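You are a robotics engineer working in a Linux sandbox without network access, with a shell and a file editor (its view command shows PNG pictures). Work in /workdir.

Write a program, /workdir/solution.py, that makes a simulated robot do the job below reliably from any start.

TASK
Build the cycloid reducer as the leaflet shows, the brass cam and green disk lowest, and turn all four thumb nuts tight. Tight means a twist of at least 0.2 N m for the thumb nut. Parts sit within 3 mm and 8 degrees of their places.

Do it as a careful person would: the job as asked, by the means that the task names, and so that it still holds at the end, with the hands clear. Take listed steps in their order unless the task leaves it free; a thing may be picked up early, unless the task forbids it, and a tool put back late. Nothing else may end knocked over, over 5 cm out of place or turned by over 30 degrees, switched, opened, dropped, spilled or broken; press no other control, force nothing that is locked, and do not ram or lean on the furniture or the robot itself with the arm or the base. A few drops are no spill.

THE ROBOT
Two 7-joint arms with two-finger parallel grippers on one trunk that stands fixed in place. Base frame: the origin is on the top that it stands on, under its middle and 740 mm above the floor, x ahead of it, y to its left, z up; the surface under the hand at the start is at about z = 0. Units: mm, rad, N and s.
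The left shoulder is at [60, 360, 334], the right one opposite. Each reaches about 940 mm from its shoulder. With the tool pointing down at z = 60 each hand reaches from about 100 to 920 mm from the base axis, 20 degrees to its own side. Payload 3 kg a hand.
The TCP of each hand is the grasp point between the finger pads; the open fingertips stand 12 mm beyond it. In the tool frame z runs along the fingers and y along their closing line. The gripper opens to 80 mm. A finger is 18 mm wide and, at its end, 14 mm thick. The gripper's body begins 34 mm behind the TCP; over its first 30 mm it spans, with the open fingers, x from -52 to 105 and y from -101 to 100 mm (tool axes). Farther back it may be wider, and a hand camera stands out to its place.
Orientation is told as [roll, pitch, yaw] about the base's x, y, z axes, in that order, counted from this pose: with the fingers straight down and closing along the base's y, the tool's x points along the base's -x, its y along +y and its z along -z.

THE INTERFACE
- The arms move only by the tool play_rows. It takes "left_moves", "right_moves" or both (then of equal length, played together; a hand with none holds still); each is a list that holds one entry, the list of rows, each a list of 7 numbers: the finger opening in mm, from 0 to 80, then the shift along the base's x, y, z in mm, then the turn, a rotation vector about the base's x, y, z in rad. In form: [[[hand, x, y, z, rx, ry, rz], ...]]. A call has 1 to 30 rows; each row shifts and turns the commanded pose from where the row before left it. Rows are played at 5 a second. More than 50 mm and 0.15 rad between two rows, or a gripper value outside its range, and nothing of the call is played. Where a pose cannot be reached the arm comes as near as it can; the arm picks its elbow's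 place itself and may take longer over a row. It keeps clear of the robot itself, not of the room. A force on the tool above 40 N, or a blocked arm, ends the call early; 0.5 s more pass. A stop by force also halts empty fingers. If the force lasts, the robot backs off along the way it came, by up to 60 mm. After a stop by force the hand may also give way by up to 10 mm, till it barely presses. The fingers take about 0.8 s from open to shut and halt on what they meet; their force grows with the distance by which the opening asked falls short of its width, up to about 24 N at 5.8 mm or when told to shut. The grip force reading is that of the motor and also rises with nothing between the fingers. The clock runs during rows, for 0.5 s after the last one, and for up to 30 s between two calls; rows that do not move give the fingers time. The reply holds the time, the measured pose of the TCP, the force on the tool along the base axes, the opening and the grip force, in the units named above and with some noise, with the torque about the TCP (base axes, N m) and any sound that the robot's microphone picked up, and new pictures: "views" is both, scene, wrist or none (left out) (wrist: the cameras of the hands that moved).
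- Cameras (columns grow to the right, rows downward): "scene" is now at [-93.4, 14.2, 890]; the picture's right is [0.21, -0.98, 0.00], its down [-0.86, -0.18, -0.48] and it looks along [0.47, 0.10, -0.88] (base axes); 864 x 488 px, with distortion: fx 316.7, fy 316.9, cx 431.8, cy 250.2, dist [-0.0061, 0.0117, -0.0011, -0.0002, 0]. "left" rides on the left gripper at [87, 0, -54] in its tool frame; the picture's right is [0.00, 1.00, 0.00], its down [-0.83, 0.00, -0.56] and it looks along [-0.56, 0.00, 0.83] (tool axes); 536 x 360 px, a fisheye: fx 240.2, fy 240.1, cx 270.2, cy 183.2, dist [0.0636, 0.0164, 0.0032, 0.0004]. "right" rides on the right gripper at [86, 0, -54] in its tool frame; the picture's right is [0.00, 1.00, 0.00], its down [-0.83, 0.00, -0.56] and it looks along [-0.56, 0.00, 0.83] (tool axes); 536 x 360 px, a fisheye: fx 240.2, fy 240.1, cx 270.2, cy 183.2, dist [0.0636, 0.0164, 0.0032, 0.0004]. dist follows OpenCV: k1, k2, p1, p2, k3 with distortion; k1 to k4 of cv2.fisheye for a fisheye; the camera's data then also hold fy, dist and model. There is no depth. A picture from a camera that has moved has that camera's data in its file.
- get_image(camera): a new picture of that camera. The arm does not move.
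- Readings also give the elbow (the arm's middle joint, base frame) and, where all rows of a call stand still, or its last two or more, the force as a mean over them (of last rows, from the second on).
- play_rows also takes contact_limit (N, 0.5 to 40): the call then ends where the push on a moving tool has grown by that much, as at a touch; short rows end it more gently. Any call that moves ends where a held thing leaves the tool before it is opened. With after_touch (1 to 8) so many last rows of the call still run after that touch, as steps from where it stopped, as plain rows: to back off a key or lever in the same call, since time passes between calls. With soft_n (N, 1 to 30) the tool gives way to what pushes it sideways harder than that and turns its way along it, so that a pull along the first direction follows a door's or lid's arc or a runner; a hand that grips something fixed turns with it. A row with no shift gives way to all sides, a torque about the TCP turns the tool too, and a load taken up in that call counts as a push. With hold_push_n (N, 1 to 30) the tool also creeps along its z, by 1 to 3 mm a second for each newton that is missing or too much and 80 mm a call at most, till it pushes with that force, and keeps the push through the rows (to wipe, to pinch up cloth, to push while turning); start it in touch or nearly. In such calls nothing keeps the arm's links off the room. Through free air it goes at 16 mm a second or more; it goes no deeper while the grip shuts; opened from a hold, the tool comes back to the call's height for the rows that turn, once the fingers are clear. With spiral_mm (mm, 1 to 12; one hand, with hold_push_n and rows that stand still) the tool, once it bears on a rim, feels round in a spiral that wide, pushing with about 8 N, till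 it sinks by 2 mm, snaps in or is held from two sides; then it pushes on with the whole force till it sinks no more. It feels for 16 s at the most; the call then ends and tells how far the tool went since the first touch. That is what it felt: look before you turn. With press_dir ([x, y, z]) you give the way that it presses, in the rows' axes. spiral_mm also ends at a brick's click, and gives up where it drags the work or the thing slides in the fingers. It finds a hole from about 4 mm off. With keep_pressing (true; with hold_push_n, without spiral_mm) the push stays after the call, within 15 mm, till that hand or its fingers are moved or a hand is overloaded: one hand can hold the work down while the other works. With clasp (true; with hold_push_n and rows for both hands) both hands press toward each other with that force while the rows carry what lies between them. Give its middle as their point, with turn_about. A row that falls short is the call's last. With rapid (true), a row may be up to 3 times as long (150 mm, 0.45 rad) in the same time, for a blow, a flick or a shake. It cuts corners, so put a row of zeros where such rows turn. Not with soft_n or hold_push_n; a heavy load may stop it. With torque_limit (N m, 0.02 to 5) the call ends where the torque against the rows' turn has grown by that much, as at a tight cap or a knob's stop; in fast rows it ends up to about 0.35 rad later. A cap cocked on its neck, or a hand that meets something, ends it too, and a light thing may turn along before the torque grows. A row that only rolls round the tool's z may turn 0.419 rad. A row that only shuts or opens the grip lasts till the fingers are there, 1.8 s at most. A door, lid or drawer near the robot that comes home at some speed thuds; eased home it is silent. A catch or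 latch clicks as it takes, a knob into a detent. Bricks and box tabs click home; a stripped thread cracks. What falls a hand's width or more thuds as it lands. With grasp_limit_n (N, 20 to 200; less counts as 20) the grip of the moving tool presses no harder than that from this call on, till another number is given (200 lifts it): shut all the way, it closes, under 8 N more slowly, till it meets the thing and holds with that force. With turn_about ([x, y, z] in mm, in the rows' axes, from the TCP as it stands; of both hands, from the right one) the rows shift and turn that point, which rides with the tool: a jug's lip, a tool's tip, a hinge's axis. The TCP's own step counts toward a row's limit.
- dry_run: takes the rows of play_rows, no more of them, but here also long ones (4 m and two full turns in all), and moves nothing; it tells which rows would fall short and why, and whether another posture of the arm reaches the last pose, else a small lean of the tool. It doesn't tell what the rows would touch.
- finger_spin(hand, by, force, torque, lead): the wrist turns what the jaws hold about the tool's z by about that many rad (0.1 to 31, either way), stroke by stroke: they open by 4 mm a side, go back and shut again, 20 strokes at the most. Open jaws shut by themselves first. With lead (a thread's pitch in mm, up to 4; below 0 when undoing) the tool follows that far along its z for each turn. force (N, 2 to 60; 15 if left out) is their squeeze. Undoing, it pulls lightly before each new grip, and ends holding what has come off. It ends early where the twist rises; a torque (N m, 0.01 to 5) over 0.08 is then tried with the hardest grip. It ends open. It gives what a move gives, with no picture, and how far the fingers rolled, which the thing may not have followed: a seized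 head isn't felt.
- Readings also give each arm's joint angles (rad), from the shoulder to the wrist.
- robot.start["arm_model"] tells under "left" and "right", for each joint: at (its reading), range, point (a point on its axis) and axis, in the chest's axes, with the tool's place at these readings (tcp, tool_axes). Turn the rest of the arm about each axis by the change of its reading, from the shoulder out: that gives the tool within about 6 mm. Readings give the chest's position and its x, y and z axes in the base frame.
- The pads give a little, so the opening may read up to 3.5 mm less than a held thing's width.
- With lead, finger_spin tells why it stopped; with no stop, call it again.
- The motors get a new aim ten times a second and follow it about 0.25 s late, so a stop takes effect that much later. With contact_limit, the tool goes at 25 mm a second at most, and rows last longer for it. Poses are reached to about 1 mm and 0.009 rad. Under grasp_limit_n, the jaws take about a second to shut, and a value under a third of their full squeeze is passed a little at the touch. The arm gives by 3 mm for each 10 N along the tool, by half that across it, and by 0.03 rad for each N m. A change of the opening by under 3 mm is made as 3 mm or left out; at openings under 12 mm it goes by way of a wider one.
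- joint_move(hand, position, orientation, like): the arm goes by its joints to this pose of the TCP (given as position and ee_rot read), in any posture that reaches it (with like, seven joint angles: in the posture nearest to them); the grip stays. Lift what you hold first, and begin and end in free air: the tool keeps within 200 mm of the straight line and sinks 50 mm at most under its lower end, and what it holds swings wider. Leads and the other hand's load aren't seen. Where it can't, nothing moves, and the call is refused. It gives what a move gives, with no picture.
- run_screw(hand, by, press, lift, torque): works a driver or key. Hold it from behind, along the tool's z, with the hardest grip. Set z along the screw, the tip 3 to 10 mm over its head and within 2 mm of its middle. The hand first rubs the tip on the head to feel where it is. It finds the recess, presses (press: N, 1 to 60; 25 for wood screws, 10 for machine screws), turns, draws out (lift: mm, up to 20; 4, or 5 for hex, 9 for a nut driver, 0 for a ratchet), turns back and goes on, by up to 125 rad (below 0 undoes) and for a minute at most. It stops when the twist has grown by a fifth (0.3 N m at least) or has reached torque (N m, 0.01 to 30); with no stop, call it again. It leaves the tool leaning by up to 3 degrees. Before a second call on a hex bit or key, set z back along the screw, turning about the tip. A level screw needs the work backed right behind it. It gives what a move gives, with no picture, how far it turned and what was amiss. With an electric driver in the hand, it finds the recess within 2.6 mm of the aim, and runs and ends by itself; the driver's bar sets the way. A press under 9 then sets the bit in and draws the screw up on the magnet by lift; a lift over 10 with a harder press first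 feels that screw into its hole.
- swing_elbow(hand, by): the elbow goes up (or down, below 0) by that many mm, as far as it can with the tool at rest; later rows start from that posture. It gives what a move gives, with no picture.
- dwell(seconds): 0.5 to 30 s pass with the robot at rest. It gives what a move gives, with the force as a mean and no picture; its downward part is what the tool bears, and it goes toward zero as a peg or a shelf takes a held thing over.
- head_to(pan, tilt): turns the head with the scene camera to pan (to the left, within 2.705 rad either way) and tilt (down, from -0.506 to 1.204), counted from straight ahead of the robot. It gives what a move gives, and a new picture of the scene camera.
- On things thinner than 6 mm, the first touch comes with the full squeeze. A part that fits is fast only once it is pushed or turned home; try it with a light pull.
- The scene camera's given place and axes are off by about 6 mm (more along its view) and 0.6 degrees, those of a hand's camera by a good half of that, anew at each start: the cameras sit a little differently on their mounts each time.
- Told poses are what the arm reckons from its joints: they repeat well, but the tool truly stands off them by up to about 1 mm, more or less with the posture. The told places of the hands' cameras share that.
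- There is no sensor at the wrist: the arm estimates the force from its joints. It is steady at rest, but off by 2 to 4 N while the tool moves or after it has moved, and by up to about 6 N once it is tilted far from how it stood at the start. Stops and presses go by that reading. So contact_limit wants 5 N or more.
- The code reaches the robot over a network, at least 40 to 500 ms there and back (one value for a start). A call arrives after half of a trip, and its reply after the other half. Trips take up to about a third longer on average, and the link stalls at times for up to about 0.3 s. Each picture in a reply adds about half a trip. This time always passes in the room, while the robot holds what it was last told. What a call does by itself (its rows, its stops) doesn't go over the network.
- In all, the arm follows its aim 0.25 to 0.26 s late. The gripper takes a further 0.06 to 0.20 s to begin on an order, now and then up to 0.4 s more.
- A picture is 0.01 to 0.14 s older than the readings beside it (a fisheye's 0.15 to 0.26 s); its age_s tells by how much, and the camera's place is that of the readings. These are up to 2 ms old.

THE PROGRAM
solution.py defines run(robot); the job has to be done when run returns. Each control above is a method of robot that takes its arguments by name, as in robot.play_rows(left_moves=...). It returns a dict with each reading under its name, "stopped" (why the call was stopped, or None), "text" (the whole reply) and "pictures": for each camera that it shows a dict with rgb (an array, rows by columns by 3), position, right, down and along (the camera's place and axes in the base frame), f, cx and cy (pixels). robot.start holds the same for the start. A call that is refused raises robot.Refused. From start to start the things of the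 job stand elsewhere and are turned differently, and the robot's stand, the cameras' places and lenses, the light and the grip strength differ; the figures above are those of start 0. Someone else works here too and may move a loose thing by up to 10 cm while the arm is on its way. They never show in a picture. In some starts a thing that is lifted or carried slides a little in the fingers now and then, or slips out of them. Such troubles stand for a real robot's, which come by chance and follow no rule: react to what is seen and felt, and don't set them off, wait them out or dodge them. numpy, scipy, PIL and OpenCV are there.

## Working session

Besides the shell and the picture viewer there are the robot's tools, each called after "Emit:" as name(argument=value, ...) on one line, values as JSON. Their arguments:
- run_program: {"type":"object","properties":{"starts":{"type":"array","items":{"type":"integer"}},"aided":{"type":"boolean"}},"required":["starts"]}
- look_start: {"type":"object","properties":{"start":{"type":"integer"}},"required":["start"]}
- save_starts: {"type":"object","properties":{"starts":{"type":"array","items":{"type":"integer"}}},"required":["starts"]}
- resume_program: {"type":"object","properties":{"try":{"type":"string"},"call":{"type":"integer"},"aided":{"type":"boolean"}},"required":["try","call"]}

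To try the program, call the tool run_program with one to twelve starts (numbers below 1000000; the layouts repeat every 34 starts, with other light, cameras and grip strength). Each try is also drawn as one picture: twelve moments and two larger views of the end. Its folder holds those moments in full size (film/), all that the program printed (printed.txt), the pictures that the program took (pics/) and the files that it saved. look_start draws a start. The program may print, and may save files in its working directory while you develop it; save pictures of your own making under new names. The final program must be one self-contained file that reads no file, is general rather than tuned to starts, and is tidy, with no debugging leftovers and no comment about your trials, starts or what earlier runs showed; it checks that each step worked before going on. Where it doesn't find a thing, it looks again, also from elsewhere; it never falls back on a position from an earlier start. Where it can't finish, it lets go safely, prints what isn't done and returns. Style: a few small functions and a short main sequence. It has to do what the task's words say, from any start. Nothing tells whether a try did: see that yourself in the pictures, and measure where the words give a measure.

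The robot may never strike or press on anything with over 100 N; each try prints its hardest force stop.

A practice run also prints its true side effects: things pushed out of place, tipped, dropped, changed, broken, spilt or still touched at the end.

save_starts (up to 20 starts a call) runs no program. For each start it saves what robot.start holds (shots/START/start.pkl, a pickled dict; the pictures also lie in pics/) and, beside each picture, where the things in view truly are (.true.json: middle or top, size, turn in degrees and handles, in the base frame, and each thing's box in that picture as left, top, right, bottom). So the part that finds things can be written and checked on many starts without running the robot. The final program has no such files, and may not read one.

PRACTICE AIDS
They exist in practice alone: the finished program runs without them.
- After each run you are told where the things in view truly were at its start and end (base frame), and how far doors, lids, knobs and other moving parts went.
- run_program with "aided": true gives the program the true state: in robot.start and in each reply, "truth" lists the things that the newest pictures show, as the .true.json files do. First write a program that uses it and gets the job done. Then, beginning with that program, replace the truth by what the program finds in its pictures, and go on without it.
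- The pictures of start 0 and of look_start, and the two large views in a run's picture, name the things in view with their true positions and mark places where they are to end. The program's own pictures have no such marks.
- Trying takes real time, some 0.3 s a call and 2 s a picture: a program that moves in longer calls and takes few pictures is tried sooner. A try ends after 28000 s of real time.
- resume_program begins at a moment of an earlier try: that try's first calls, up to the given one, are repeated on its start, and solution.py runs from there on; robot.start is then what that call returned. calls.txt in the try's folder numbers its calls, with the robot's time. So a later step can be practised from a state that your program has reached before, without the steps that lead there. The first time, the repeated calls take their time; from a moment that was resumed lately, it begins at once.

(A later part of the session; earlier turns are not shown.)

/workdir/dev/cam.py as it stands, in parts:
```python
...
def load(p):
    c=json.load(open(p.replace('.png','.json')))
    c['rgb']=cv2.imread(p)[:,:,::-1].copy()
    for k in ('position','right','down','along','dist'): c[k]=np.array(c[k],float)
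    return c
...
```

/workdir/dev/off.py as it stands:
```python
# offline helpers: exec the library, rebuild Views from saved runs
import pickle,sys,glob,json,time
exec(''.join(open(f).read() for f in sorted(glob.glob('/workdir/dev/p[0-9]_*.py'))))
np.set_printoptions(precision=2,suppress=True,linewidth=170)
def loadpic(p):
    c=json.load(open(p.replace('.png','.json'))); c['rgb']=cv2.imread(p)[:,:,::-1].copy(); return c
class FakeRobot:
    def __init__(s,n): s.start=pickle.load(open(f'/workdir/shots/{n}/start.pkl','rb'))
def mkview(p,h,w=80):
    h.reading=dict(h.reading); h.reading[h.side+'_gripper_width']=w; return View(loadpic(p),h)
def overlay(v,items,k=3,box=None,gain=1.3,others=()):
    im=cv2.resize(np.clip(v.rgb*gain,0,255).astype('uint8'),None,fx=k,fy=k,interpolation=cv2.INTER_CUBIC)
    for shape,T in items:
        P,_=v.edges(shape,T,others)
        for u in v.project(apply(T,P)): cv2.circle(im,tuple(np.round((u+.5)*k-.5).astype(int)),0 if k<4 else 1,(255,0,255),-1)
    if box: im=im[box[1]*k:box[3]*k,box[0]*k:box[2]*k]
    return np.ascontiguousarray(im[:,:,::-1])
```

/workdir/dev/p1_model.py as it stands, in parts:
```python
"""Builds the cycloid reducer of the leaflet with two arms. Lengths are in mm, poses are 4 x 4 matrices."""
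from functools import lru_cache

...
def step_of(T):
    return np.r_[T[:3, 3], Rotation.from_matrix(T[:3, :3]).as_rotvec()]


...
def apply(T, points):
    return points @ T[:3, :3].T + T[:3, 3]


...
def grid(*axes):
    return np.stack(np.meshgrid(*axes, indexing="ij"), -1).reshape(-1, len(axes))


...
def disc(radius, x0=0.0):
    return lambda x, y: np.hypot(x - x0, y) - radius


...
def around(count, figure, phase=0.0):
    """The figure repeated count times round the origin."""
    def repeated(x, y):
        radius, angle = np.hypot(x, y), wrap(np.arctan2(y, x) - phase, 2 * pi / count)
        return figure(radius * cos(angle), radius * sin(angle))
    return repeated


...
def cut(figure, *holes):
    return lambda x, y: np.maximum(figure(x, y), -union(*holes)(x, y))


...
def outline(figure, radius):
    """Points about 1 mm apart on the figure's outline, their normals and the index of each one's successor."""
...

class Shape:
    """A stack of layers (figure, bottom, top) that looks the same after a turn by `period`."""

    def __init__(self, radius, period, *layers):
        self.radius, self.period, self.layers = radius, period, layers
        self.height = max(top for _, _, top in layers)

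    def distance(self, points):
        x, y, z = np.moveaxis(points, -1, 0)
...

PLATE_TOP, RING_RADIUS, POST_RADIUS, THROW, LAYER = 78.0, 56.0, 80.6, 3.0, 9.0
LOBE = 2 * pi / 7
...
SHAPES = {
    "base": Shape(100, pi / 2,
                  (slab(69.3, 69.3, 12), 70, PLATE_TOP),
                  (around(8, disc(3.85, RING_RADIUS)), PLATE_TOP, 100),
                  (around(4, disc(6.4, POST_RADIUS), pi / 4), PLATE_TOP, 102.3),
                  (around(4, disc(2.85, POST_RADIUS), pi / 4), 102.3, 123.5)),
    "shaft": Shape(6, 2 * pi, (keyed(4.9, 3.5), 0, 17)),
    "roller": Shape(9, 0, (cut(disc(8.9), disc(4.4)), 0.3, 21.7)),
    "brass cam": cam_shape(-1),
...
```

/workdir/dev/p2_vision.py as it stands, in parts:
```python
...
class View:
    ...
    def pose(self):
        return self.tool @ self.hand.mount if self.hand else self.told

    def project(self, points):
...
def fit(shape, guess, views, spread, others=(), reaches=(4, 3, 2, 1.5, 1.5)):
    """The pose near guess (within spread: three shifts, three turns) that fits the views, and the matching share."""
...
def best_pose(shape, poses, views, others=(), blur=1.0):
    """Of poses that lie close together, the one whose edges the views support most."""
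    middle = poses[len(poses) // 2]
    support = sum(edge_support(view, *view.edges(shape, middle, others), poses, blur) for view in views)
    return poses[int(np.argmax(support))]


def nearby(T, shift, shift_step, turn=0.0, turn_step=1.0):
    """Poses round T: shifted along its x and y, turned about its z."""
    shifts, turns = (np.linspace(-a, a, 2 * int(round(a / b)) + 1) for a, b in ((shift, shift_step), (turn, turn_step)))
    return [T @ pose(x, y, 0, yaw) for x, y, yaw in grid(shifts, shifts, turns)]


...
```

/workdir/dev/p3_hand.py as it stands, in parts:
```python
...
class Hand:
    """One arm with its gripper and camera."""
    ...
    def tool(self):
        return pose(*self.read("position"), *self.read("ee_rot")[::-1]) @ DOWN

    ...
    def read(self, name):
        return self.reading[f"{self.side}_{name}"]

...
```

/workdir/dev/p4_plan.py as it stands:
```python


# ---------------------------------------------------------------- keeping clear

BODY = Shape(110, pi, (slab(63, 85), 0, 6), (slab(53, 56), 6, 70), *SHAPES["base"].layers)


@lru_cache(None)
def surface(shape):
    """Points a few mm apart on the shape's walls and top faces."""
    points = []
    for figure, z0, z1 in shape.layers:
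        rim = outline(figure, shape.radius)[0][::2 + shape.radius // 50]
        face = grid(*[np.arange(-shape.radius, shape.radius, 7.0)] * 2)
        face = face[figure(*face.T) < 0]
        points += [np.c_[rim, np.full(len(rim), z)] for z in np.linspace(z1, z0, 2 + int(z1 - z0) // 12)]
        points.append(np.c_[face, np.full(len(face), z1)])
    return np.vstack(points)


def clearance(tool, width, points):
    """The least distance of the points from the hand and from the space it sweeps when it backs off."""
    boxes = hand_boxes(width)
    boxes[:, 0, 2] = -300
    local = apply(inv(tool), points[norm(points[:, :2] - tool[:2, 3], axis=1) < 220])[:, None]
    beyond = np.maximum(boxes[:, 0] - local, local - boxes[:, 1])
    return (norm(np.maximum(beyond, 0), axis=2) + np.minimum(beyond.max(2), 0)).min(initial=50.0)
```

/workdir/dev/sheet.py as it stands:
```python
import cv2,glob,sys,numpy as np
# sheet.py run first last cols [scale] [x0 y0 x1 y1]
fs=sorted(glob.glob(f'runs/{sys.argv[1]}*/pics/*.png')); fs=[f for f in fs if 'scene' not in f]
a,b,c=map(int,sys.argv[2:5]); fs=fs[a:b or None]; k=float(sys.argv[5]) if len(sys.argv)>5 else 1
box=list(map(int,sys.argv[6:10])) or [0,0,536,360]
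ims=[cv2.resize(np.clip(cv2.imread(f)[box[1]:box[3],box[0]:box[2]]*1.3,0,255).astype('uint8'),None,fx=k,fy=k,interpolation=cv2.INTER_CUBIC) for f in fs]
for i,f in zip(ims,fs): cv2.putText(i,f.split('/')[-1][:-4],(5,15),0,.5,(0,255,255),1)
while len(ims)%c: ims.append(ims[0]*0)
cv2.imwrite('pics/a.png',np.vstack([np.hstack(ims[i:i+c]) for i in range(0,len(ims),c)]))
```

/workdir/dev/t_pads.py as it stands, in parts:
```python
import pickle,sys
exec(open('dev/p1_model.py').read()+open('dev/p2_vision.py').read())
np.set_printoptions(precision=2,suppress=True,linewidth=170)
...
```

```bash
cd /workdir; cut -c1-260 runs/009_start0/printed.txt; cut -c1-220 runs/009_start0/calls.txt | sed -n 1,20p
```

```text
  cal left 0.85 [311.31 148.99  -0.83  -3.62  -4.35  -3.19]
  cal left 0.83 [311.22 148.11  -0.69  -5.09  -4.01  -2.72]
  cal left 0.87 [309.92 147.72  -0.08  -2.85   3.88  -2.78]
  cal left 0.87 [309.07 147.83  -0.61  -0.88   2.73  -3.37]
  he [-3.11  0.07 -0.34  0.44  0.47 -0.39] [ 87.17  -3.69 -54.13] [310.3  148.95  -0.64   0.     0.     2.76] 1.5090462763076573 0.9869791666666666
  cal right 0.84 [308.48 148.92  -0.03  -7.33   5.01  -1.  ]
  cal right 0.83 [309.35 148.42  -0.39  -7.57   0.34  -2.51]
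  cal right 0.83 [310.65 148.22  -0.06  -9.47  -1.48  -0.63]
  cal right 0.87 [311.6  149.38  -0.46  -0.48  -8.17  -2.82]
  he [-1.28  2.76 -4.29 -0.66  0.78 -0.19] [ 86.53  -1.   -58.89] [310.01 149.67  -0.82   0.     0.     3.85] 3.127554173535912 0.9739583333333334
BASES {'left': [[0.9999961815487595, -0.0027634919758913064, 0.0, 310.3039399131465], [0.002763491975891306, 0.9999961815487594, 0.0, 148.95351686302675], [0.0, 0.0, 1.0, -0.6378955975365149], [0.0, 0.0, 0.0, 1.0]], 'right': [[0.999992604815538, -0.00384581775
grasp [6.  1.4 0. ]
roller right [474. -75.   0.   0.   0.   0.]
    found 0.79 [ 0.03  0.33 -1.89  0.04 -0.02  0.  ]
    down pos [474.3, -74.7, 17.4] rot [-0.001, -0.002, 1.405] F [0.8, 1.7, 0.7] M [-0.23, 0.15, -0.08] w 31.6 g 0.0 
    3 views 0.74 [ 0.15  0.17 -0.32  0.04  0.01 -0.  ]
    shut pos [474.2, -74.6, 17.5] rot [-0.001, -0.002, 1.405] F [0.5, 1.4, 0.7] M [-0.2, 0.12, -0.08] w 17.0 g 23.7 
    lifted pos [474.4, -74.2, 46.5] rot [-0.001, -0.003, 1.403] F [-0.3, -0.2, 0.6] M [0.0, -0.06, -0.03] w 17.0 g 24.1 
    in hand 0.42 [-0.06  0.05 19.71] [-0.18 -0.16 19.69] [ 0.22  0.09  0.02  0.21 -0.14  0.  ]
    goal 6.0 [56.    0.   78.    0.    0.   22.92]
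    in hand 0.58 [ 0.04  0.61  0.05  0.84 -0.28 -0.  ]
    base 0.82 [ 0.76 -0.61  0.56 -0.18 -0.06 -0.14]
    err [-0.3   0.53  0.01  0.07  0.1  -0.08]
    lowered pos [365.9, 150.2, 98.7] rot [0.002, 0.012, 1.805] F [-0.5, 2.6, 1.4] M [-0.1, -0.02, -0.07] w 17.0 g 24.2 
    short [-0.66  0.8   0.71 -0.32  0.01 -0.08]
    open pos [366.0, 148.9, 98.2] rot [0.002, 0.012, 1.805] F [0.7, 0.3, 0.3] M [-0.09, 0.2, -0.06] w 26.2 g 0.0 
grasp [6.   1.04 0.  ]
roller right [ 483. -258.    0.    0.    0.    0.]
    found 0.8 [-0.68 -0.41 -0.86  0.06 -0.03 -0.  ]
    down pos [482.2, -258.9, 19.2] rot [-0.005, -0.002, 1.037] F [1.1, 0.1, 0.3] M [-0.15, 0.24, -0.06] w 32.0 g 0.0 
    3 views 0.76 [ 0.25  0.33 -0.61  0.06 -0.01 -0.  ]
    shut pos [482.3, -259.0, 18.7] rot [-0.005, -0.002, 1.037] F [0.5, -0.1, 0.2] M [-0.12, 0.13, -0.09] w 17.3 g 23.8 
    lifted pos [482.7, -258.9, 47.8] rot [-0.005, -0.002, 1.037] F [0.5, 0.0, -0.6] M [-0.02, -0.05, -0.14] w 17.3 g 24.3 
    in hand 0.4 [-0.89  0.33 20.77] [-1.58  0.15 20.63] [ 0.51  0.51  0.15 -0.45  0.42 -0.  ]
    goal 5.0 [ 39.6  -39.6   78.     0.     0.    74.49]
    in hand 0.6 [ 0.55  0.68  0.12  0.69 -0.73 -0.  ]
    base 0.82 [ 0.71 -0.32  0.38 -0.14 -0.07  0.05]
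    err [ 0.25  0.06 -0.62  0.14 -0.19  0.12]
    lowered pos [352.1, 109.2, 118.1] rot [-0.011, -0.007, 2.344] F [0.2, -1.1, -0.5] M [0.05, 0.08, -0.11] w 17.3 g 23.9 stopped in row 4 (right hand): the force on the tool changed
    short [ 0.55  0.36 19.28  0.14 -0.19  0.12]
    open pos [352.1, 109.2, 118.1] rot [-0.011, -0.007, 2.344] F [0.4, -1.0, -0.7] M [0.05, 0.1, -0.12] w 26.2 g 0.0 
grasp [6.   1.79 0.  ]
roller right [ 174. -188.    0.    0.    0.    0.]
    found 0.81 [ 0.74 -0.42 -0.06  0.01  0.03 -0.  ]
    down pos [194.2, -156.4, 194.3] rot [0.012, 0.007, 1.843] F [0.4, -0.2, 1.3] M [-0.06, 0.05, -0.11] w 32.3 g 0.1 
    3 views 0.84 [ 0.01 -0.04 -0.    0.01  0.03 -0.  ]
    shut pos [193.7, -156.4, 194.3] rot [0.012, 0.005, 1.838] F [0.4, -0.1, -0.3] M [-0.04, 0.09, -0.12] w 0.0 g 18.2 
    lifted pos [193.8, -156.6, 222.9] rot [0.012, 0.005, 1.838] F [-0.4, -0.5, -0.8] M [-0.04, 0.03, -0.1] w 0.0 g 17.9 
    in hand 0.4 [ 24.91  24.56 194.8 ] [ 26.07  24.12 194.88] [ 0.74 -1.   -0.08 -0.34 -0.08  0.06]
    goal 6.0 [ -0. -56.  78.   0.   0.   0.]
    in hand 0.04 [-0.14  0.16  0.01 -0.06 -0.05 -0.  ]
    base 0.87 [-0.53  0.38 -0.73  0.05  0.24  0.14]
    err [-0.05  1.47  0.29  0.19 -0.1  -0.41]
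    lowered pos [329.4, 125.7, 271.2] rot [0.011, -0.004, 1.85] F [-0.2, 0.4, 0.8] M [-0.14, -0.04, -0.08] w 0.0 g 17.5 
    short [ 0.97  0.17 -0.41  0.15 -0.17  0.11]
    open pos [329.5, 125.7, 271.2] rot [0.019, -0.005, 1.85] F [-0.1, 0.6, 1.3] M [-0.19, 0.01, -0.03] w 25.8 g 0.0 
grasp [ 4.17  1.4  -0.25]
roller right [202.  67.   0.   0.   0.   0.]
    found 0.73 [-0.19 -2.01 -0.33  0.04 -0.01 -0.  ]
    down pos [201.9, 64.0, 20.8] rot [0.004, -0.253, 1.4] F [-1.4, 0.3, 1.0] M [-0.22, -0.11, 0.0] w 32.0 g 0.0 
    3 views 0.69 [ 0.03 -0.06  0.16  0.04 -0.01 -0.  ]
    shut pos [201.8, 64.1, 20.8] rot [0.004, -0.253, 1.4] F [-1.3, 0.1, 1.0] M [-0.2, -0.1, -0.01] w 17.3 g 23.8 
    lifted pos [200.7, 57.9, 49.1] rot [0.004, -0.253, 1.4] F [1.2, 0.5, -0.4] M [0.03, 0.07, 0.06] w 17.3 g 24.3 
    in hand 0.75 [ 4.47  0.02 20.6 ] [ 3.81 -0.28 20.7 ] [ 0.41  0.61  0.07 -1.43 -0.08 -0.  ]
    goal 5.2 [-39.6 -39.6  78.    0.    0.  114.6]
    in hand 0.53 [ 0.23  0.09  0.01 -0.51  0.51 -0.01]
    base 0.83 [-0.09  0.76  0.19  0.05 -0.11 -0.04]
    err [-0.25 -0.41  0.37  0.16 -0.07  0.16]
    lowered pos [272.6, 111.2, 98.9] rot [0.013, -0.277, -2.88] F [0.3, -0.5, 0.3] M [-0.08, -0.11, 0.02] w 17.3 g 23.9 stopped in row 10 (right hand): the force on the tool change
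    short [ 0.38  0.05  0.18 -0.23  0.13  0.14]
    open pos [272.6, 111.2, 98.9] rot [0.013, -0.277, -2.88] F [-0.1, 1.0, -0.2] M [-0.09, -0.1, 0.03] w 26.2 g 0.0 
grasp [5.41 0.38 0.  ]
roller right [514.  67.   0.   0.   0.   0.]
    found 0.83 [ 0.03 -0.29 -1.3  -0.   -0.03 -0.  ]
    down pos [513.1, 67.1, 18.5] rot [0.002, 0.002, 0.386] F [0.0, 0.2, 1.6] M [-0.19, 0.0, 0.01] w 32.3 g 0.1 
    3 views 0.8 [-0.11 -0.1   0.16  0.01 -0.04 -0.  ]
    shut pos [513.1, 67.1, 18.6] rot [0.002, 0.002, 0.386] F [0.0, 0.0, 1.6] M [-0.18, 0.0, 0.01] w 17.0 g 24.2 
    lifted pos [513.5, 67.2, 47.0] rot [0.002, 0.002, 0.386] F [-0.6, 0.8, -0.4] M [-0.25, -0.06, -0.09] w 17.0 g 23.5 
    in hand 0.54 [-0.61 -0.8  19.74] [-0.61 -0.5  19.72] [-0.11  0.28  0.01  0.25 -0.29 -0.01]
    goal 3.5 [39.6  39.6  78.    0.    0.   22.92]
    in hand 0.56 [ 0.11  0.1  -0.    0.12 -0.24 -0.  ]
    base 0.85 [-0.14 -0.38  0.41 -0.01  0.21  0.05]
    err [-0.17  0.34  0.02  0.23 -0.04  0.18]
    lowered pos [349.1, 189.0, 97.5] rot [-0.002, 0.014, 0.793] F [0.1, -0.7, 0.9] M [0.0, 0.1, 0.06] w 17.0 g 23.4 
    short [ 0.16 -0.23 -0.17 -0.25 -0.12  0.13]
    open pos [349.2, 188.9, 97.3] rot [-0.002, 0.014, 0.787] F [0.8, -0.3, 0.9] M [0.01, 0.12, 0.1] w 26.2 g 0.0 
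grasp [ 5.87 -2.27  0.  ]
roller left [138. 151.   0.   0.   0.   0.]
    found 1.0 [ 0.76 -2.23 -2.19 -0.02  0.02  0.  ]
    down pos [272.0, 317.8, 255.6] rot [-0.002, -0.002, -1.01] F [-0.2, -0.8, 0.1] M [-0.11, -0.15, -0.02] w 32.0 g 0.0 
    3 views 1.0 [-0.62 -1.68 -2.04 -0.02  0.02 -0.  ]
    shut pos [272.0, 317.8, 255.5] rot [-0.002, -0.002, -1.01] F [-0.2, -0.8, 0.1] M [-0.1, -0.15, -0.03] w 0.0 g 18.2 
    lifted pos [271.7, 317.6, 284.8] rot [-0.002, -0.002, -1.01] F [0.5, -0.6, -0.8] M [-0.09, -0.13, 0.0] w 0.0 g 18.8 
    in hand 0.14 [ -72.84 -203.63  260.39] [ -72.38 -202.86  260.56] [ 0.41  0.79 -0.17 -0.16  0.05  0.  ]
    goal 6.0 [-56.     0.    78.     0.     0.     5.73]
    in hand 0.25 [ 1.68 -0.32 -0.04  0.12  0.41 -0.01]
    base 0.79 [ 0.35 -0.04 -0.76  0.04 -0.01  0.02]
    err [-1.73  0.04  1.31 -0.14  0.3  -0.18]
    lowered pos [369.3, 330.3, 338.9] rot [0.005, 0.0, -0.901] F [1.0, -0.1, 0.4] M [-0.04, -0.03, 0.18] w 0.0 g 18.2 
    short [ 1.58 -0.25  0.23  0.08 -0.17  0.34]
    open pos [369.3, 330.3, 338.8] rot [0.005, 0.0, -0.901] F [1.0, -0.1, 0.4] M [-0.04, -0.03, 0.18] w 25.8 g 0.1 
grasp [ 3.17 -1.39 -0.45]
roller left [381. 250.   0.   0.   0.   0.]
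    found 0.8 [-0.04 -0.02 -0.48 -0.06 -0.01 -0.  ]
    down pos [381.1, 250.2, 22.5] rot [0.002, -0.455, -1.396] F [-0.8, -0.7, -0.9] M [-0.07, -0.02, 0.2] w 32.0 g 0.0 
    3 views 0.74 [-0.18  0.68  0.5   0.01 -0.01 -0.  ]
    shut pos [381.2, 250.3, 22.5] rot [-0.003, -0.455, -1.393] F [-1.0, -0.6, -0.7] M [-0.02, -0.05, 0.14] w 17.3 g 24.2 
    lifted pos [379.9, 260.7, 49.0] rot [-0.003, -0.455, -1.393] F [-0.3, -1.1, -1.9] M [-0.01, -0.09, 0.24] w 17.3 g 24.2 
    in hand 0.81 [10.3  -0.29 20.11] [ 9.23 -0.14 20.69] [ 0.36 -1.17 -0.05  0.98 -0.11 -0.07]
    goal 6.0 [ 0. 56. 78.  0.  0.  0.]
    in hand 0.89 [ 0.12 -0.04 -0.12  1.11  0.35 -0.11]
    base 0.85 [-0.25  0.83  0.2   0.15  0.21 -0.16]
    err [ 6.98  9.8  68.96  4.8   0.97  0.05]
    lowered pos [317.7, 211.5, 124.0] rot [-0.015, -0.433, -1.391] F [-0.9, -1.2, -0.6] M [0.02, 0.05, 0.11] w 17.3 g 23.9 stopped in row 27 (left hand): the force on the tool changed
    short [ 6.97  5.54 23.15  1.87  0.74 -0.21]
    open pos [316.4, 211.4, 123.8] rot [-0.015, -0.433, -1.391] F [-0.8, -1.5, -1.0] M [0.12, 0.07, 0.14] w 26.2 g 0.1 
grasp [ 4.05 -0.83 -0.25]
roller left [186. 186.   0.   0.   0.   0.]
    found 0.86 [ 0.46 -1.3  -0.54 -0.03  0.04 -0.  ]
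    down pos [317.7, 212.6, 133.7] rot [-0.023, -0.428, -1.375] F [-0.9, -0.6, -1.3] M [-0.09, 0.02, 0.24] w 32.3 g 0.1 
    3 views 0.9 [-0.44 -0.49 -0.36 -0.03  0.04 -0.  ]
    shut pos [317.6, 212.6, 133.7] rot [-0.023, -0.428, -1.375] F [-0.8, -0.9, -1.2] M [-0.07, 0.03, 0.25] w 0.0 g 17.8 
    lifted pos [318.6, 212.5, 137.9] rot [-0.023, -0.428, -1.374] F [-1.8, -0.9, -1.8] M [-0.16, -0.18, 0.26] w 0.0 g 17.9 
    in hand 0.51 [  53.82 -131.71  126.46] [  55.49 -132.3   125.88] [-0.92  1.62 -0.16 -0.   -0.21  0.  ]
    goal 6.0 [-39.6   39.6   78.     0.     0.    11.46]
    in hand 0.06 [-0.08 -0.    0.02  0.   -0.04 -0.  ]
    base 0.82 [-0.06  0.8  -0.04  0.11  0.11  0.01]
    err [-0.52  0.86 -0.06  0.01 -0.01 -0.24]
    lowered pos [395.4, 242.2, 212.4] rot [-0.026, -0.424, -1.168] F [-0.7, -0.4, 0.9] M [0.0, -0.12, 0.17] w 0.0 g 18.0 
    short [-0.05  0.19  0.04  0.01 -0.01  0.17]
    open pos [395.4, 242.1, 212.4] rot [-0.026, -0.424, -1.168] F [-0.7, -0.3, 0.9] M [-0.01, -0.11, 0.17] w 25.8 g 0.2 
1 0.8 s play_rows
2 3.3 s play_rows
3 5.9 s play_rows
4 6.9 s play_rows
5 8.9 s play_rows
6 9.9 s play_rows
7 11.9 s play_rows
8 12.8 s play_rows
9 14.8 s play_rows
10 15.8 s play_rows
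11 18.2 s play_rows
12 19.0 s play_rows
13 23.3 s play_rows
14 26.9 s play_rows
15 27.9 s play_rows
16 29.9 s play_rows
17 30.9 s play_rows
18 32.9 s play_rows
19 33.9 s play_rows
20 35.9 s play_rows
```

View /workdir/runs/009_start0/film.png

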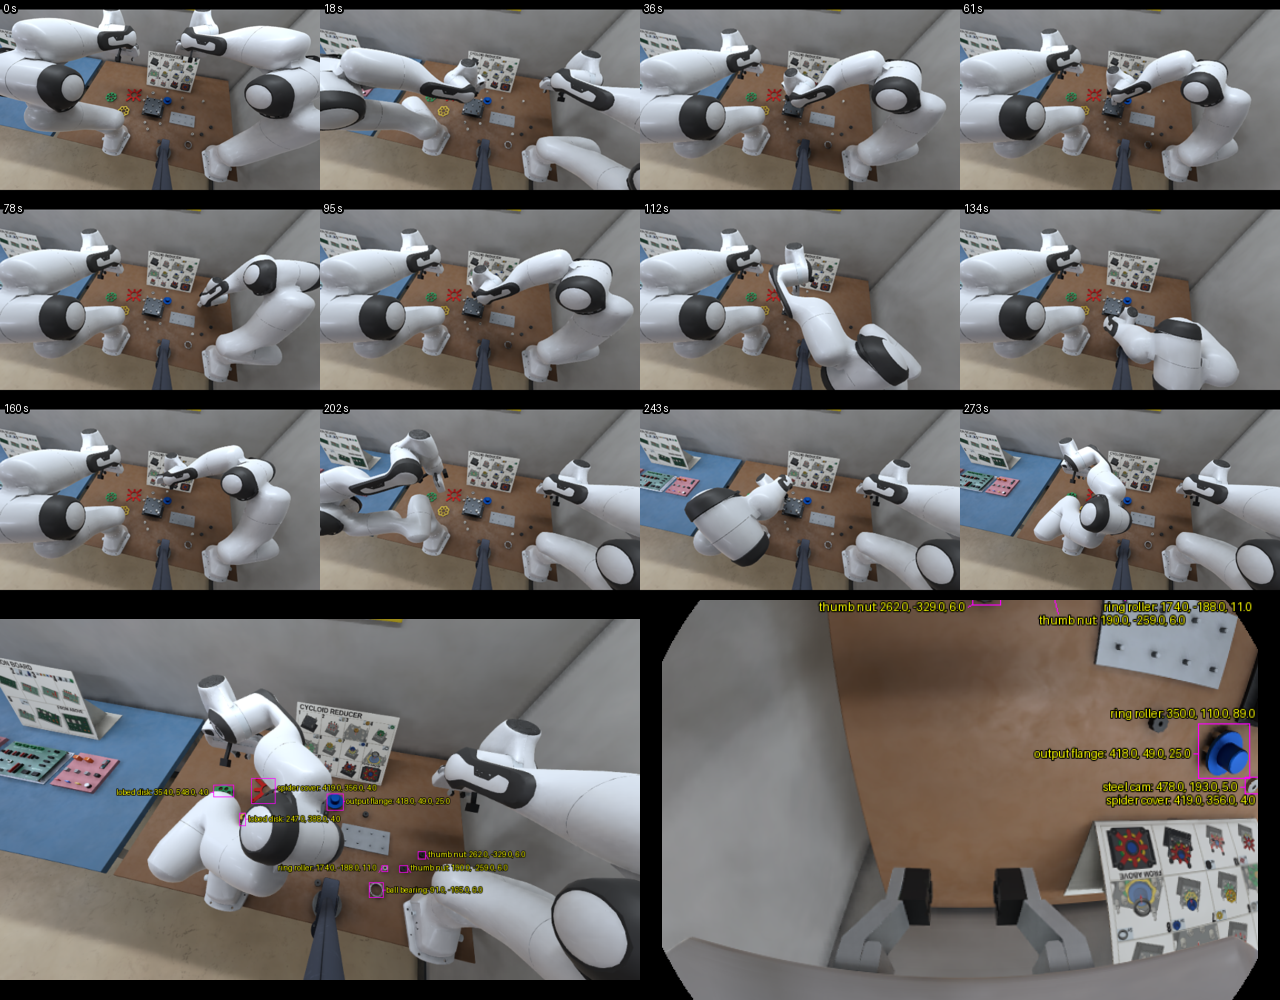

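```bash
cd /workdir
python3 - <<'EOF'
import pickle,numpy as np,json,glob
np.set_printoptions(precision=2,suppress=True,linewidth=170)
s=pickle.load(open('shots/0/start.pkl','rb'))
print(s.keys())
for k,v in s['arm_model']['left'].items(): print(k,np.array(v))
print(s['text'][:1500])
for n in range(34):
    seen={}
    for f in glob.glob(f'shots/{n}/pics/*.true.json'):
        for t in json.load(open(f))['things']: seen[tuple(t['centre'])]=t['name']
    out=[]
    for c,nm in seen.items():
        d=sorted([np.hypot(c[0]-60,c[1]-360),np.hypot(c[0]-60,c[1]+360)])
        if d[0]<310 and d[1]>780: out.append(f"{nm}{c[:2]} {d[0]:.0f}/{d[1]:.0f}")
    print(n,len(seen),out)
EOF
```

```text
dict_keys(['stopped', 'text', 't', 'left_position', 'left_ee_rot', 'left_contact_force', 'left_moment', 'left_gripper_width', 'left_finger_force', 'left_joint angles', 'left_elbow', 'right_position', 'right_ee_rot', 'right_contact_force', 'right_moment', 'right_gripper_width', 'right_finger_force', 'right_joint angles', 'right_elbow', 'chest position', 'chest axes', 'head pan, tilt', 'pictures', 'arm_model'])
at [-0.03 -0.37  0.    2.41 -0.    1.1  -0.03]
range [[-2.86  2.86]
 [-1.73  1.73]
 [-2.86  2.86]
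 [ 0.1   3.04]
 [-2.86  2.86]
 [-0.58  3.12]
 [-3.65  2.08]]
point [[ 60.  360.    0. ]
 [ 60.  360.    0. ]
 [-53.7 357.  294.9]
 [ 23.3 358.9 324.6]
 [402.9 368.5 224.5]
 [402.9 368.5 224.5]
 [491.  370.8 117.6]]
axis [[ 0.    0.   -1.  ]
 [-0.03  1.    0.  ]
 [ 0.36  0.01 -0.93]
 [-0.03  1.    0.  ]
 [-0.89 -0.02  0.45]
 [-0.03  1.    0.  ]
 [-0.   -0.    1.  ]]
slides [False False False False False False False]
tcp [491.1 370.9  17.6]
tool_axes [[-1.  0. -0.]
 [ 0.  1.  0.]
 [ 0.  0. -1.]]
t: 0.0
left_position: [491.2, 370.9, 351.4]
left_ee_rot: [0.0, -0.002, 0.0]
left_contact_force: [0.0, 0.0, 0.0]
left_moment: [0.0, 0.0, 0.0]
left_gripper_width: 79.9
left_finger_force: 0.0
left_joint angles: [-0.026, -0.368, 0.002, 2.409, 0.0, 1.1, -0.024]
left_elbow: [22.8, 359.1, 659.0]
right_position: [575.0, -48.4, 356.3]
right_ee_rot: [0.0, 0.0, 0.0]
right_contact_force: [0.0, 0.0, 0.0]
right_moment: [0.0, 0.0, 0.0]
right_gripper_width: 79.9
right_finger_force: 0.1
right_joint angles: [0.461, 0.147, 0.087, 1.819, -0.014, 1.176, 0.553]
right_elbow: [170.8, -296.9, 635.0]
chest position: [0.1, -0.1, 333.9]
chest axes: [[1.0, 0.0, 0.0], [0.0, 1.0, 0.0], [0.0, 0.0, 1.0]]
head pan, tilt: [0.211, 1.068]
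0 16 ['brass cam(202.0, 590.0) 270/961']
1 16 ['brass cam(260.0, 540.0) 269/922', 'lobed disk(30.0, 558.0) 200/918', 'steel cam(319.0, 411.0) 264/813']
2 16 ['ring roller(198.0, -550.0) 235/920']
3 16 []
4 16 ['lobed disk(272.0, 575.0) 302/959']
5 16 ['lobed disk(249.0, 536.0) 258/916']
6 16 ['lobed disk(213.0, 462.0) 184/836', 'ball bearing(300.0, -418.0) 247/814']
7 16 ['ring roller(301.0, -507.0) 282/900', 'ring roller(132.0, -458.0) 122/821']
8 16 ['ring roller(284.0, -530.0) 281/918']
9 16 []
10 16 ['lobed disk(169.0, 496.0) 174/863']
11 16 ['lobed disk(199.0, 430.0) 156/802']
12 16 []
13 16 []
14 16 ['ring roller(294.0, -390.0) 236/786', 'thumb nut(160.0, -453.0) 137/819']
15 16 []
16 16 []
17 16 ['brass cam(342.0, 449.0) 296/857', 'lobed disk(251.0, 586.0) 296/965']
18 16 ['ring roller(321.0, -412.0) 266/815', 'ring roller(153.0, -508.0) 175/873']
19 16 ['lobed disk(250.0, 525.0) 252/905']
20 16 ['ring roller(181.0, -471.0) 164/840', 'ring roller(337.0, -457.0) 293/863', 'thumb nut(286.0, -540.0) 289/928']
21 16 ['lobed disk(207.0, 529.0) 224/901']
22 16 []
23 16 ['ring roller(305.0, -427.0) 254/824', 'lobed disk(221.0, 470.0) 195/845']
24 16 ['lobed disk(158.0, 551.0) 215/916']
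25 16 ['lobed disk(205.0, 467.0) 180/840']
26 16 ['ring roller(302.0, -415.0) 248/812', 'thumb nut(301.0, -496.0) 277/889']
27 16 []
28 16 ['steel cam(362.0, 382.0) 303/801', 'lobed disk(328.0, 504.0) 304/905']
29 16 ['lobed disk(254.0, 483.0) 230/865']
30 16 ['lobed disk(242.0, 451.0) 203/831']
31 16 ['ring roller(213.0, -578.0) 266/950']
32 16 ['lobed disk(215.0, 466.0) 188/840']
33 16 []
```

```bash
cd /workdir; ls runs/009_start0/pics | grep png | head -40; python3 dev/sheet.py 009 10 22 4 2 170 60 370 260
```

```text
000_left.png
000_right.png
000_scene.png
005_left.png
007_left.png
010_left.png
012_left.png
019_right.png
022_right.png
024_right.png
027_right.png
032_right.png
034_right.png
037_right.png
040_right.png
044_right.png
051_right.png
054_right.png
056_right.png
059_right.png
062_right.png
066_right.png
073_right.png
075_right.png
078_right.png
080_right.png
084_right.png
088_right.png
094_right.png
096_right.png
099_right.png
101_right.png
105_right.png
109_right.png
115_right.png
117_right.png
120_right.png
122_right.png
126_right.png
129_right.png
```

View /workdir/pics/a.png

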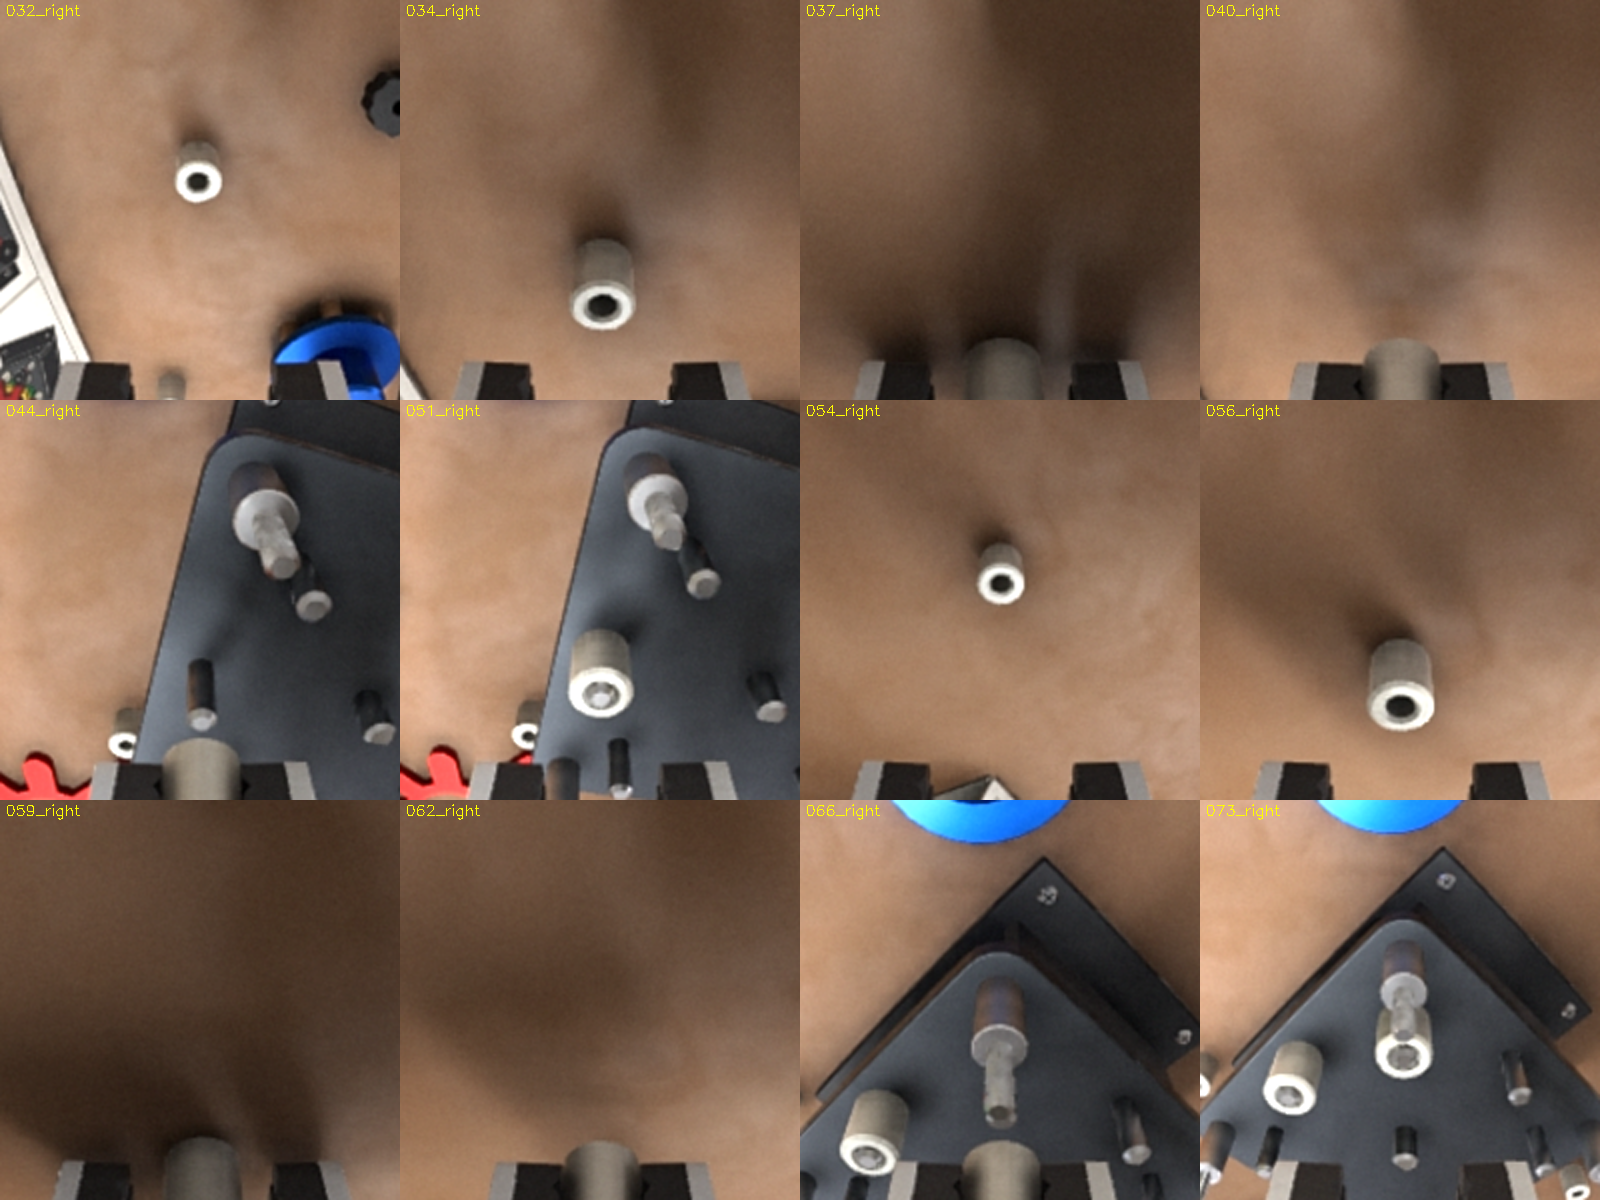

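```bash
cd /workdir; grep BASES runs/009_start0/printed.txt | sed 's/BASES /BASES=/; s/ MOUNTS /\nMOUNTS=/' > dev/cal0.py; cat > dev/t_rol.py <<'EOF'
exec(open('dev/off.py').read()); exec(open('dev/cal0.py').read())
r=FakeRobot(0); h=Hand(r,'right'); h.mount=np.array(MOUNTS['right'])
vs=[mkview(f'runs/009_start0/pics/{n:03d}_right.png',h,w) for n,w in ((32,32),(34,32),(37,32),(40,17),(44,17))]
sh=SHAPES['roller']
T,q=fit(sh,pose(474,-75,-1),vs[:3],(5,5,3,.003,.003,.001)); print(step_of(T),q)
held=inv(vs[2].tool)@T
ims=[]
for v,P in zip(vs,(T,T,T,vs[3].tool@held,vs[4].tool@held)):
    u=v.project(apply(P,np.array([0,0,11.]))).astype(int); box=(u[0]-22,u[1]-32,u[0]+22,u[1]+32)
    ims.append(np.vstack([overlay(v,[],8,box,1.1),overlay(v,[(sh,P)],8,box,1.1)]))
cv2.imwrite('pics/a.png',np.hstack(ims))
EOF
python3 dev/t_rol.py
```

```text
[474.11 -74.6   -1.86   0.    -0.     0.  ] 0.7157360406091371
```

View /workdir/pics/a.png

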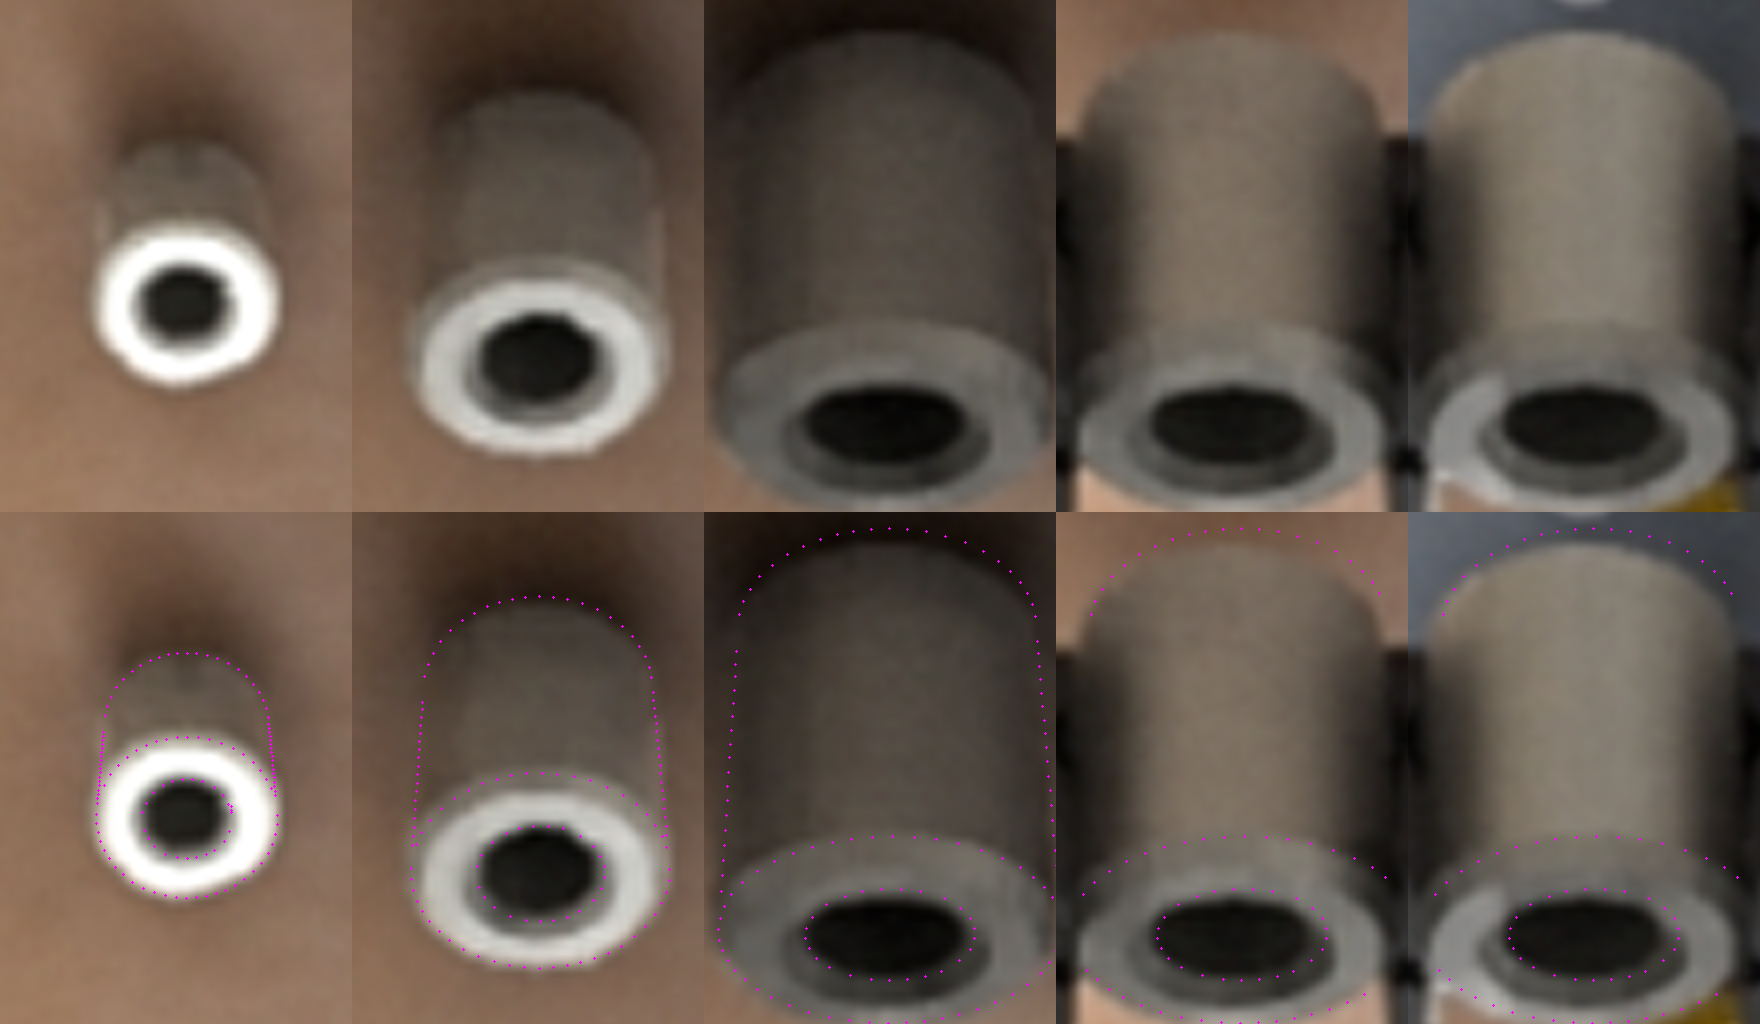

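```bash
cd /workdir; python3 - <<'EOF'
s=open('dev/p1_model.py').read()
a=s.index('class Shape:'); b=s.index('PLATE_TOP,')
s=s[:a]+'''Layer = namedtuple("Layer", "figure bottom top upper_chamfer lower_chamfer", defaults=(0, 0))


class Shape:
    """A stack of layers that looks the same after a turn by `period` (0: after any turn)."""

    def __init__(self, radius, period, *layers):
        self.radius, self.period, self.layers = radius, period, [Layer(*layer) for layer in layers]
        self.height = max(layer.top for layer in self.layers)

    def hides(self, points, eye):
        """Which of the points cannot be seen from the eye through this shape."""
        rays = (eye - points) / norm(eye - points, axis=1, keepdims=True)
        rise = np.where(abs(rays[:, 2]) < 1e-6, 1e-6, rays[:, 2])
        hidden = np.zeros(len(points), bool)
        for figure, z0, z1, upper, lower in self.layers:
            a, b = (np.clip((z - points[:, 2]) / rise, 0, 100) for z in (z0 + 0.1, z1 - 0.1))
            along = a[:, None] + (b - a)[:, None] * np.linspace(0, 1, 12)
            x, y, z = (points[:, k, None] + along * rays[:, k, None] for k in range(3))
            inset = np.maximum(np.maximum(upper - z1 + z, lower - z + z0), 0)
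            hidden |= (a != b) & ((figure(x, y) + inset).min(1) < -0.15)
        return hidden

    def edges(self, eye):
        """Points and tangents of the edges that face the eye."""
        points, tangents = [], []
        for figure, z0, z1, upper, lower in self.layers:
            xy, normal, successor = outline(figure, self.radius)
            wall, over, under = ((eye[:2] - xy) * normal).sum(1), eye[2] - z1, z0 - eye[2]
            tall = wall * (z1 - z0) > 1.2e-2 * (((eye[:2] - xy) ** 2).sum(1) + over ** 2)
            rings = [(upper, z1, (wall < 0) | tall | (upper > 0) if over > 0 else wall + over * (upper > 0) > 0),
                     (lower, z0, (under > 0) | (wall + under * (lower > 0) > 0))]
            rings += [(0, z1 - upper, (wall + over > 0) & ((wall < 0) | tall))] * (upper > 0)
            rings += [(0, z0 + lower, wall > 0)] * (lower > 0)
            for inset, z, seen in rings:
                points.append(np.c_[xy - inset * normal, 0 * wall + z][seen])
                tangents.append(np.c_[-normal[:, 1], normal[:, 0], 0 * wall][seen])
            for corner in xy[(wall > 0) != (wall[successor] > 0)]:
                points.append(grid(corner[:1], corner[1:], np.arange(z0 + 2, z1 - 1.5)))
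                tangents.append(np.tile([0.0, 0.0, 1.0], (len(points[-1]), 1)))
        return np.vstack(points), np.vstack(tangents)


'''+s[b:]
s=s.replace("from functools import lru_cache","from collections import namedtuple\nfrom functools import lru_cache")
s=s.replace('(cut(disc(8.9), disc(4.4)), 0.3, 21.7))','(cut(disc(9), disc(4.25)), 0, 22, 1.05, 1.05))')
s=s.replace('(around(8, disc(3.85, RING_RADIUS)), PLATE_TOP, 100)','(around(8, disc(3.9, RING_RADIUS)), PLATE_TOP, 100.5, 1.5)')
open('dev/p1_model.py','w').write(s)
s=open('dev/p4_plan.py').read()
s=s.replace("for figure, z0, z1 in shape.layers","for figure, z0, z1, _, _ in shape.layers")
open('dev/p4_plan.py','w').write(s)
EOF
cat >> dev/t_rol.py <<'EOF'
for ns,xy in (((32,34,37),(474,-75)),((54,56,59),(483,-258)),((94,96,99),(202,67)),((115,117,120),(514,67))):
    vs=[mkview(f'runs/009_start0/pics/{n:03d}_right.png',h,32) for n in ns]
    T=best_pose(sh,nearby(pose(*xy),4,.5),vs[:2]); 
    for sel in (vs[:2],vs):
        T,q=fit(sh,T,sel,(5,5,3,.003,.003,.001)); print(step_of(T),q)
EOF
python3 dev/t_rol.py
```

```text
[474.22 -74.98  -0.96  -0.    -0.    -0.  ] 0.8297872340425532
[474.13 -75.07  -0.8   -0.     0.    -0.  ] 0.8186157517899761
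[474.22 -74.99  -0.94  -0.     0.    -0.  ] 0.8248772504091653
[ 482.36 -258.62    0.06   -0.     -0.     -0.  ] 0.8014018691588785
[ 482.69 -258.25   -0.66   -0.      0.     -0.  ] 0.8022690437601296
[202.12  65.56   0.     0.    -0.    -0.  ] 0.7553956834532374
[202.01  65.62  -0.02   0.    -0.    -0.  ] 0.7918032786885246
[513.7   66.73   0.11  -0.    -0.     0.  ] 0.7203791469194313
[514.07  66.65  -0.56  -0.     0.    -0.  ] 0.8004750593824228
```

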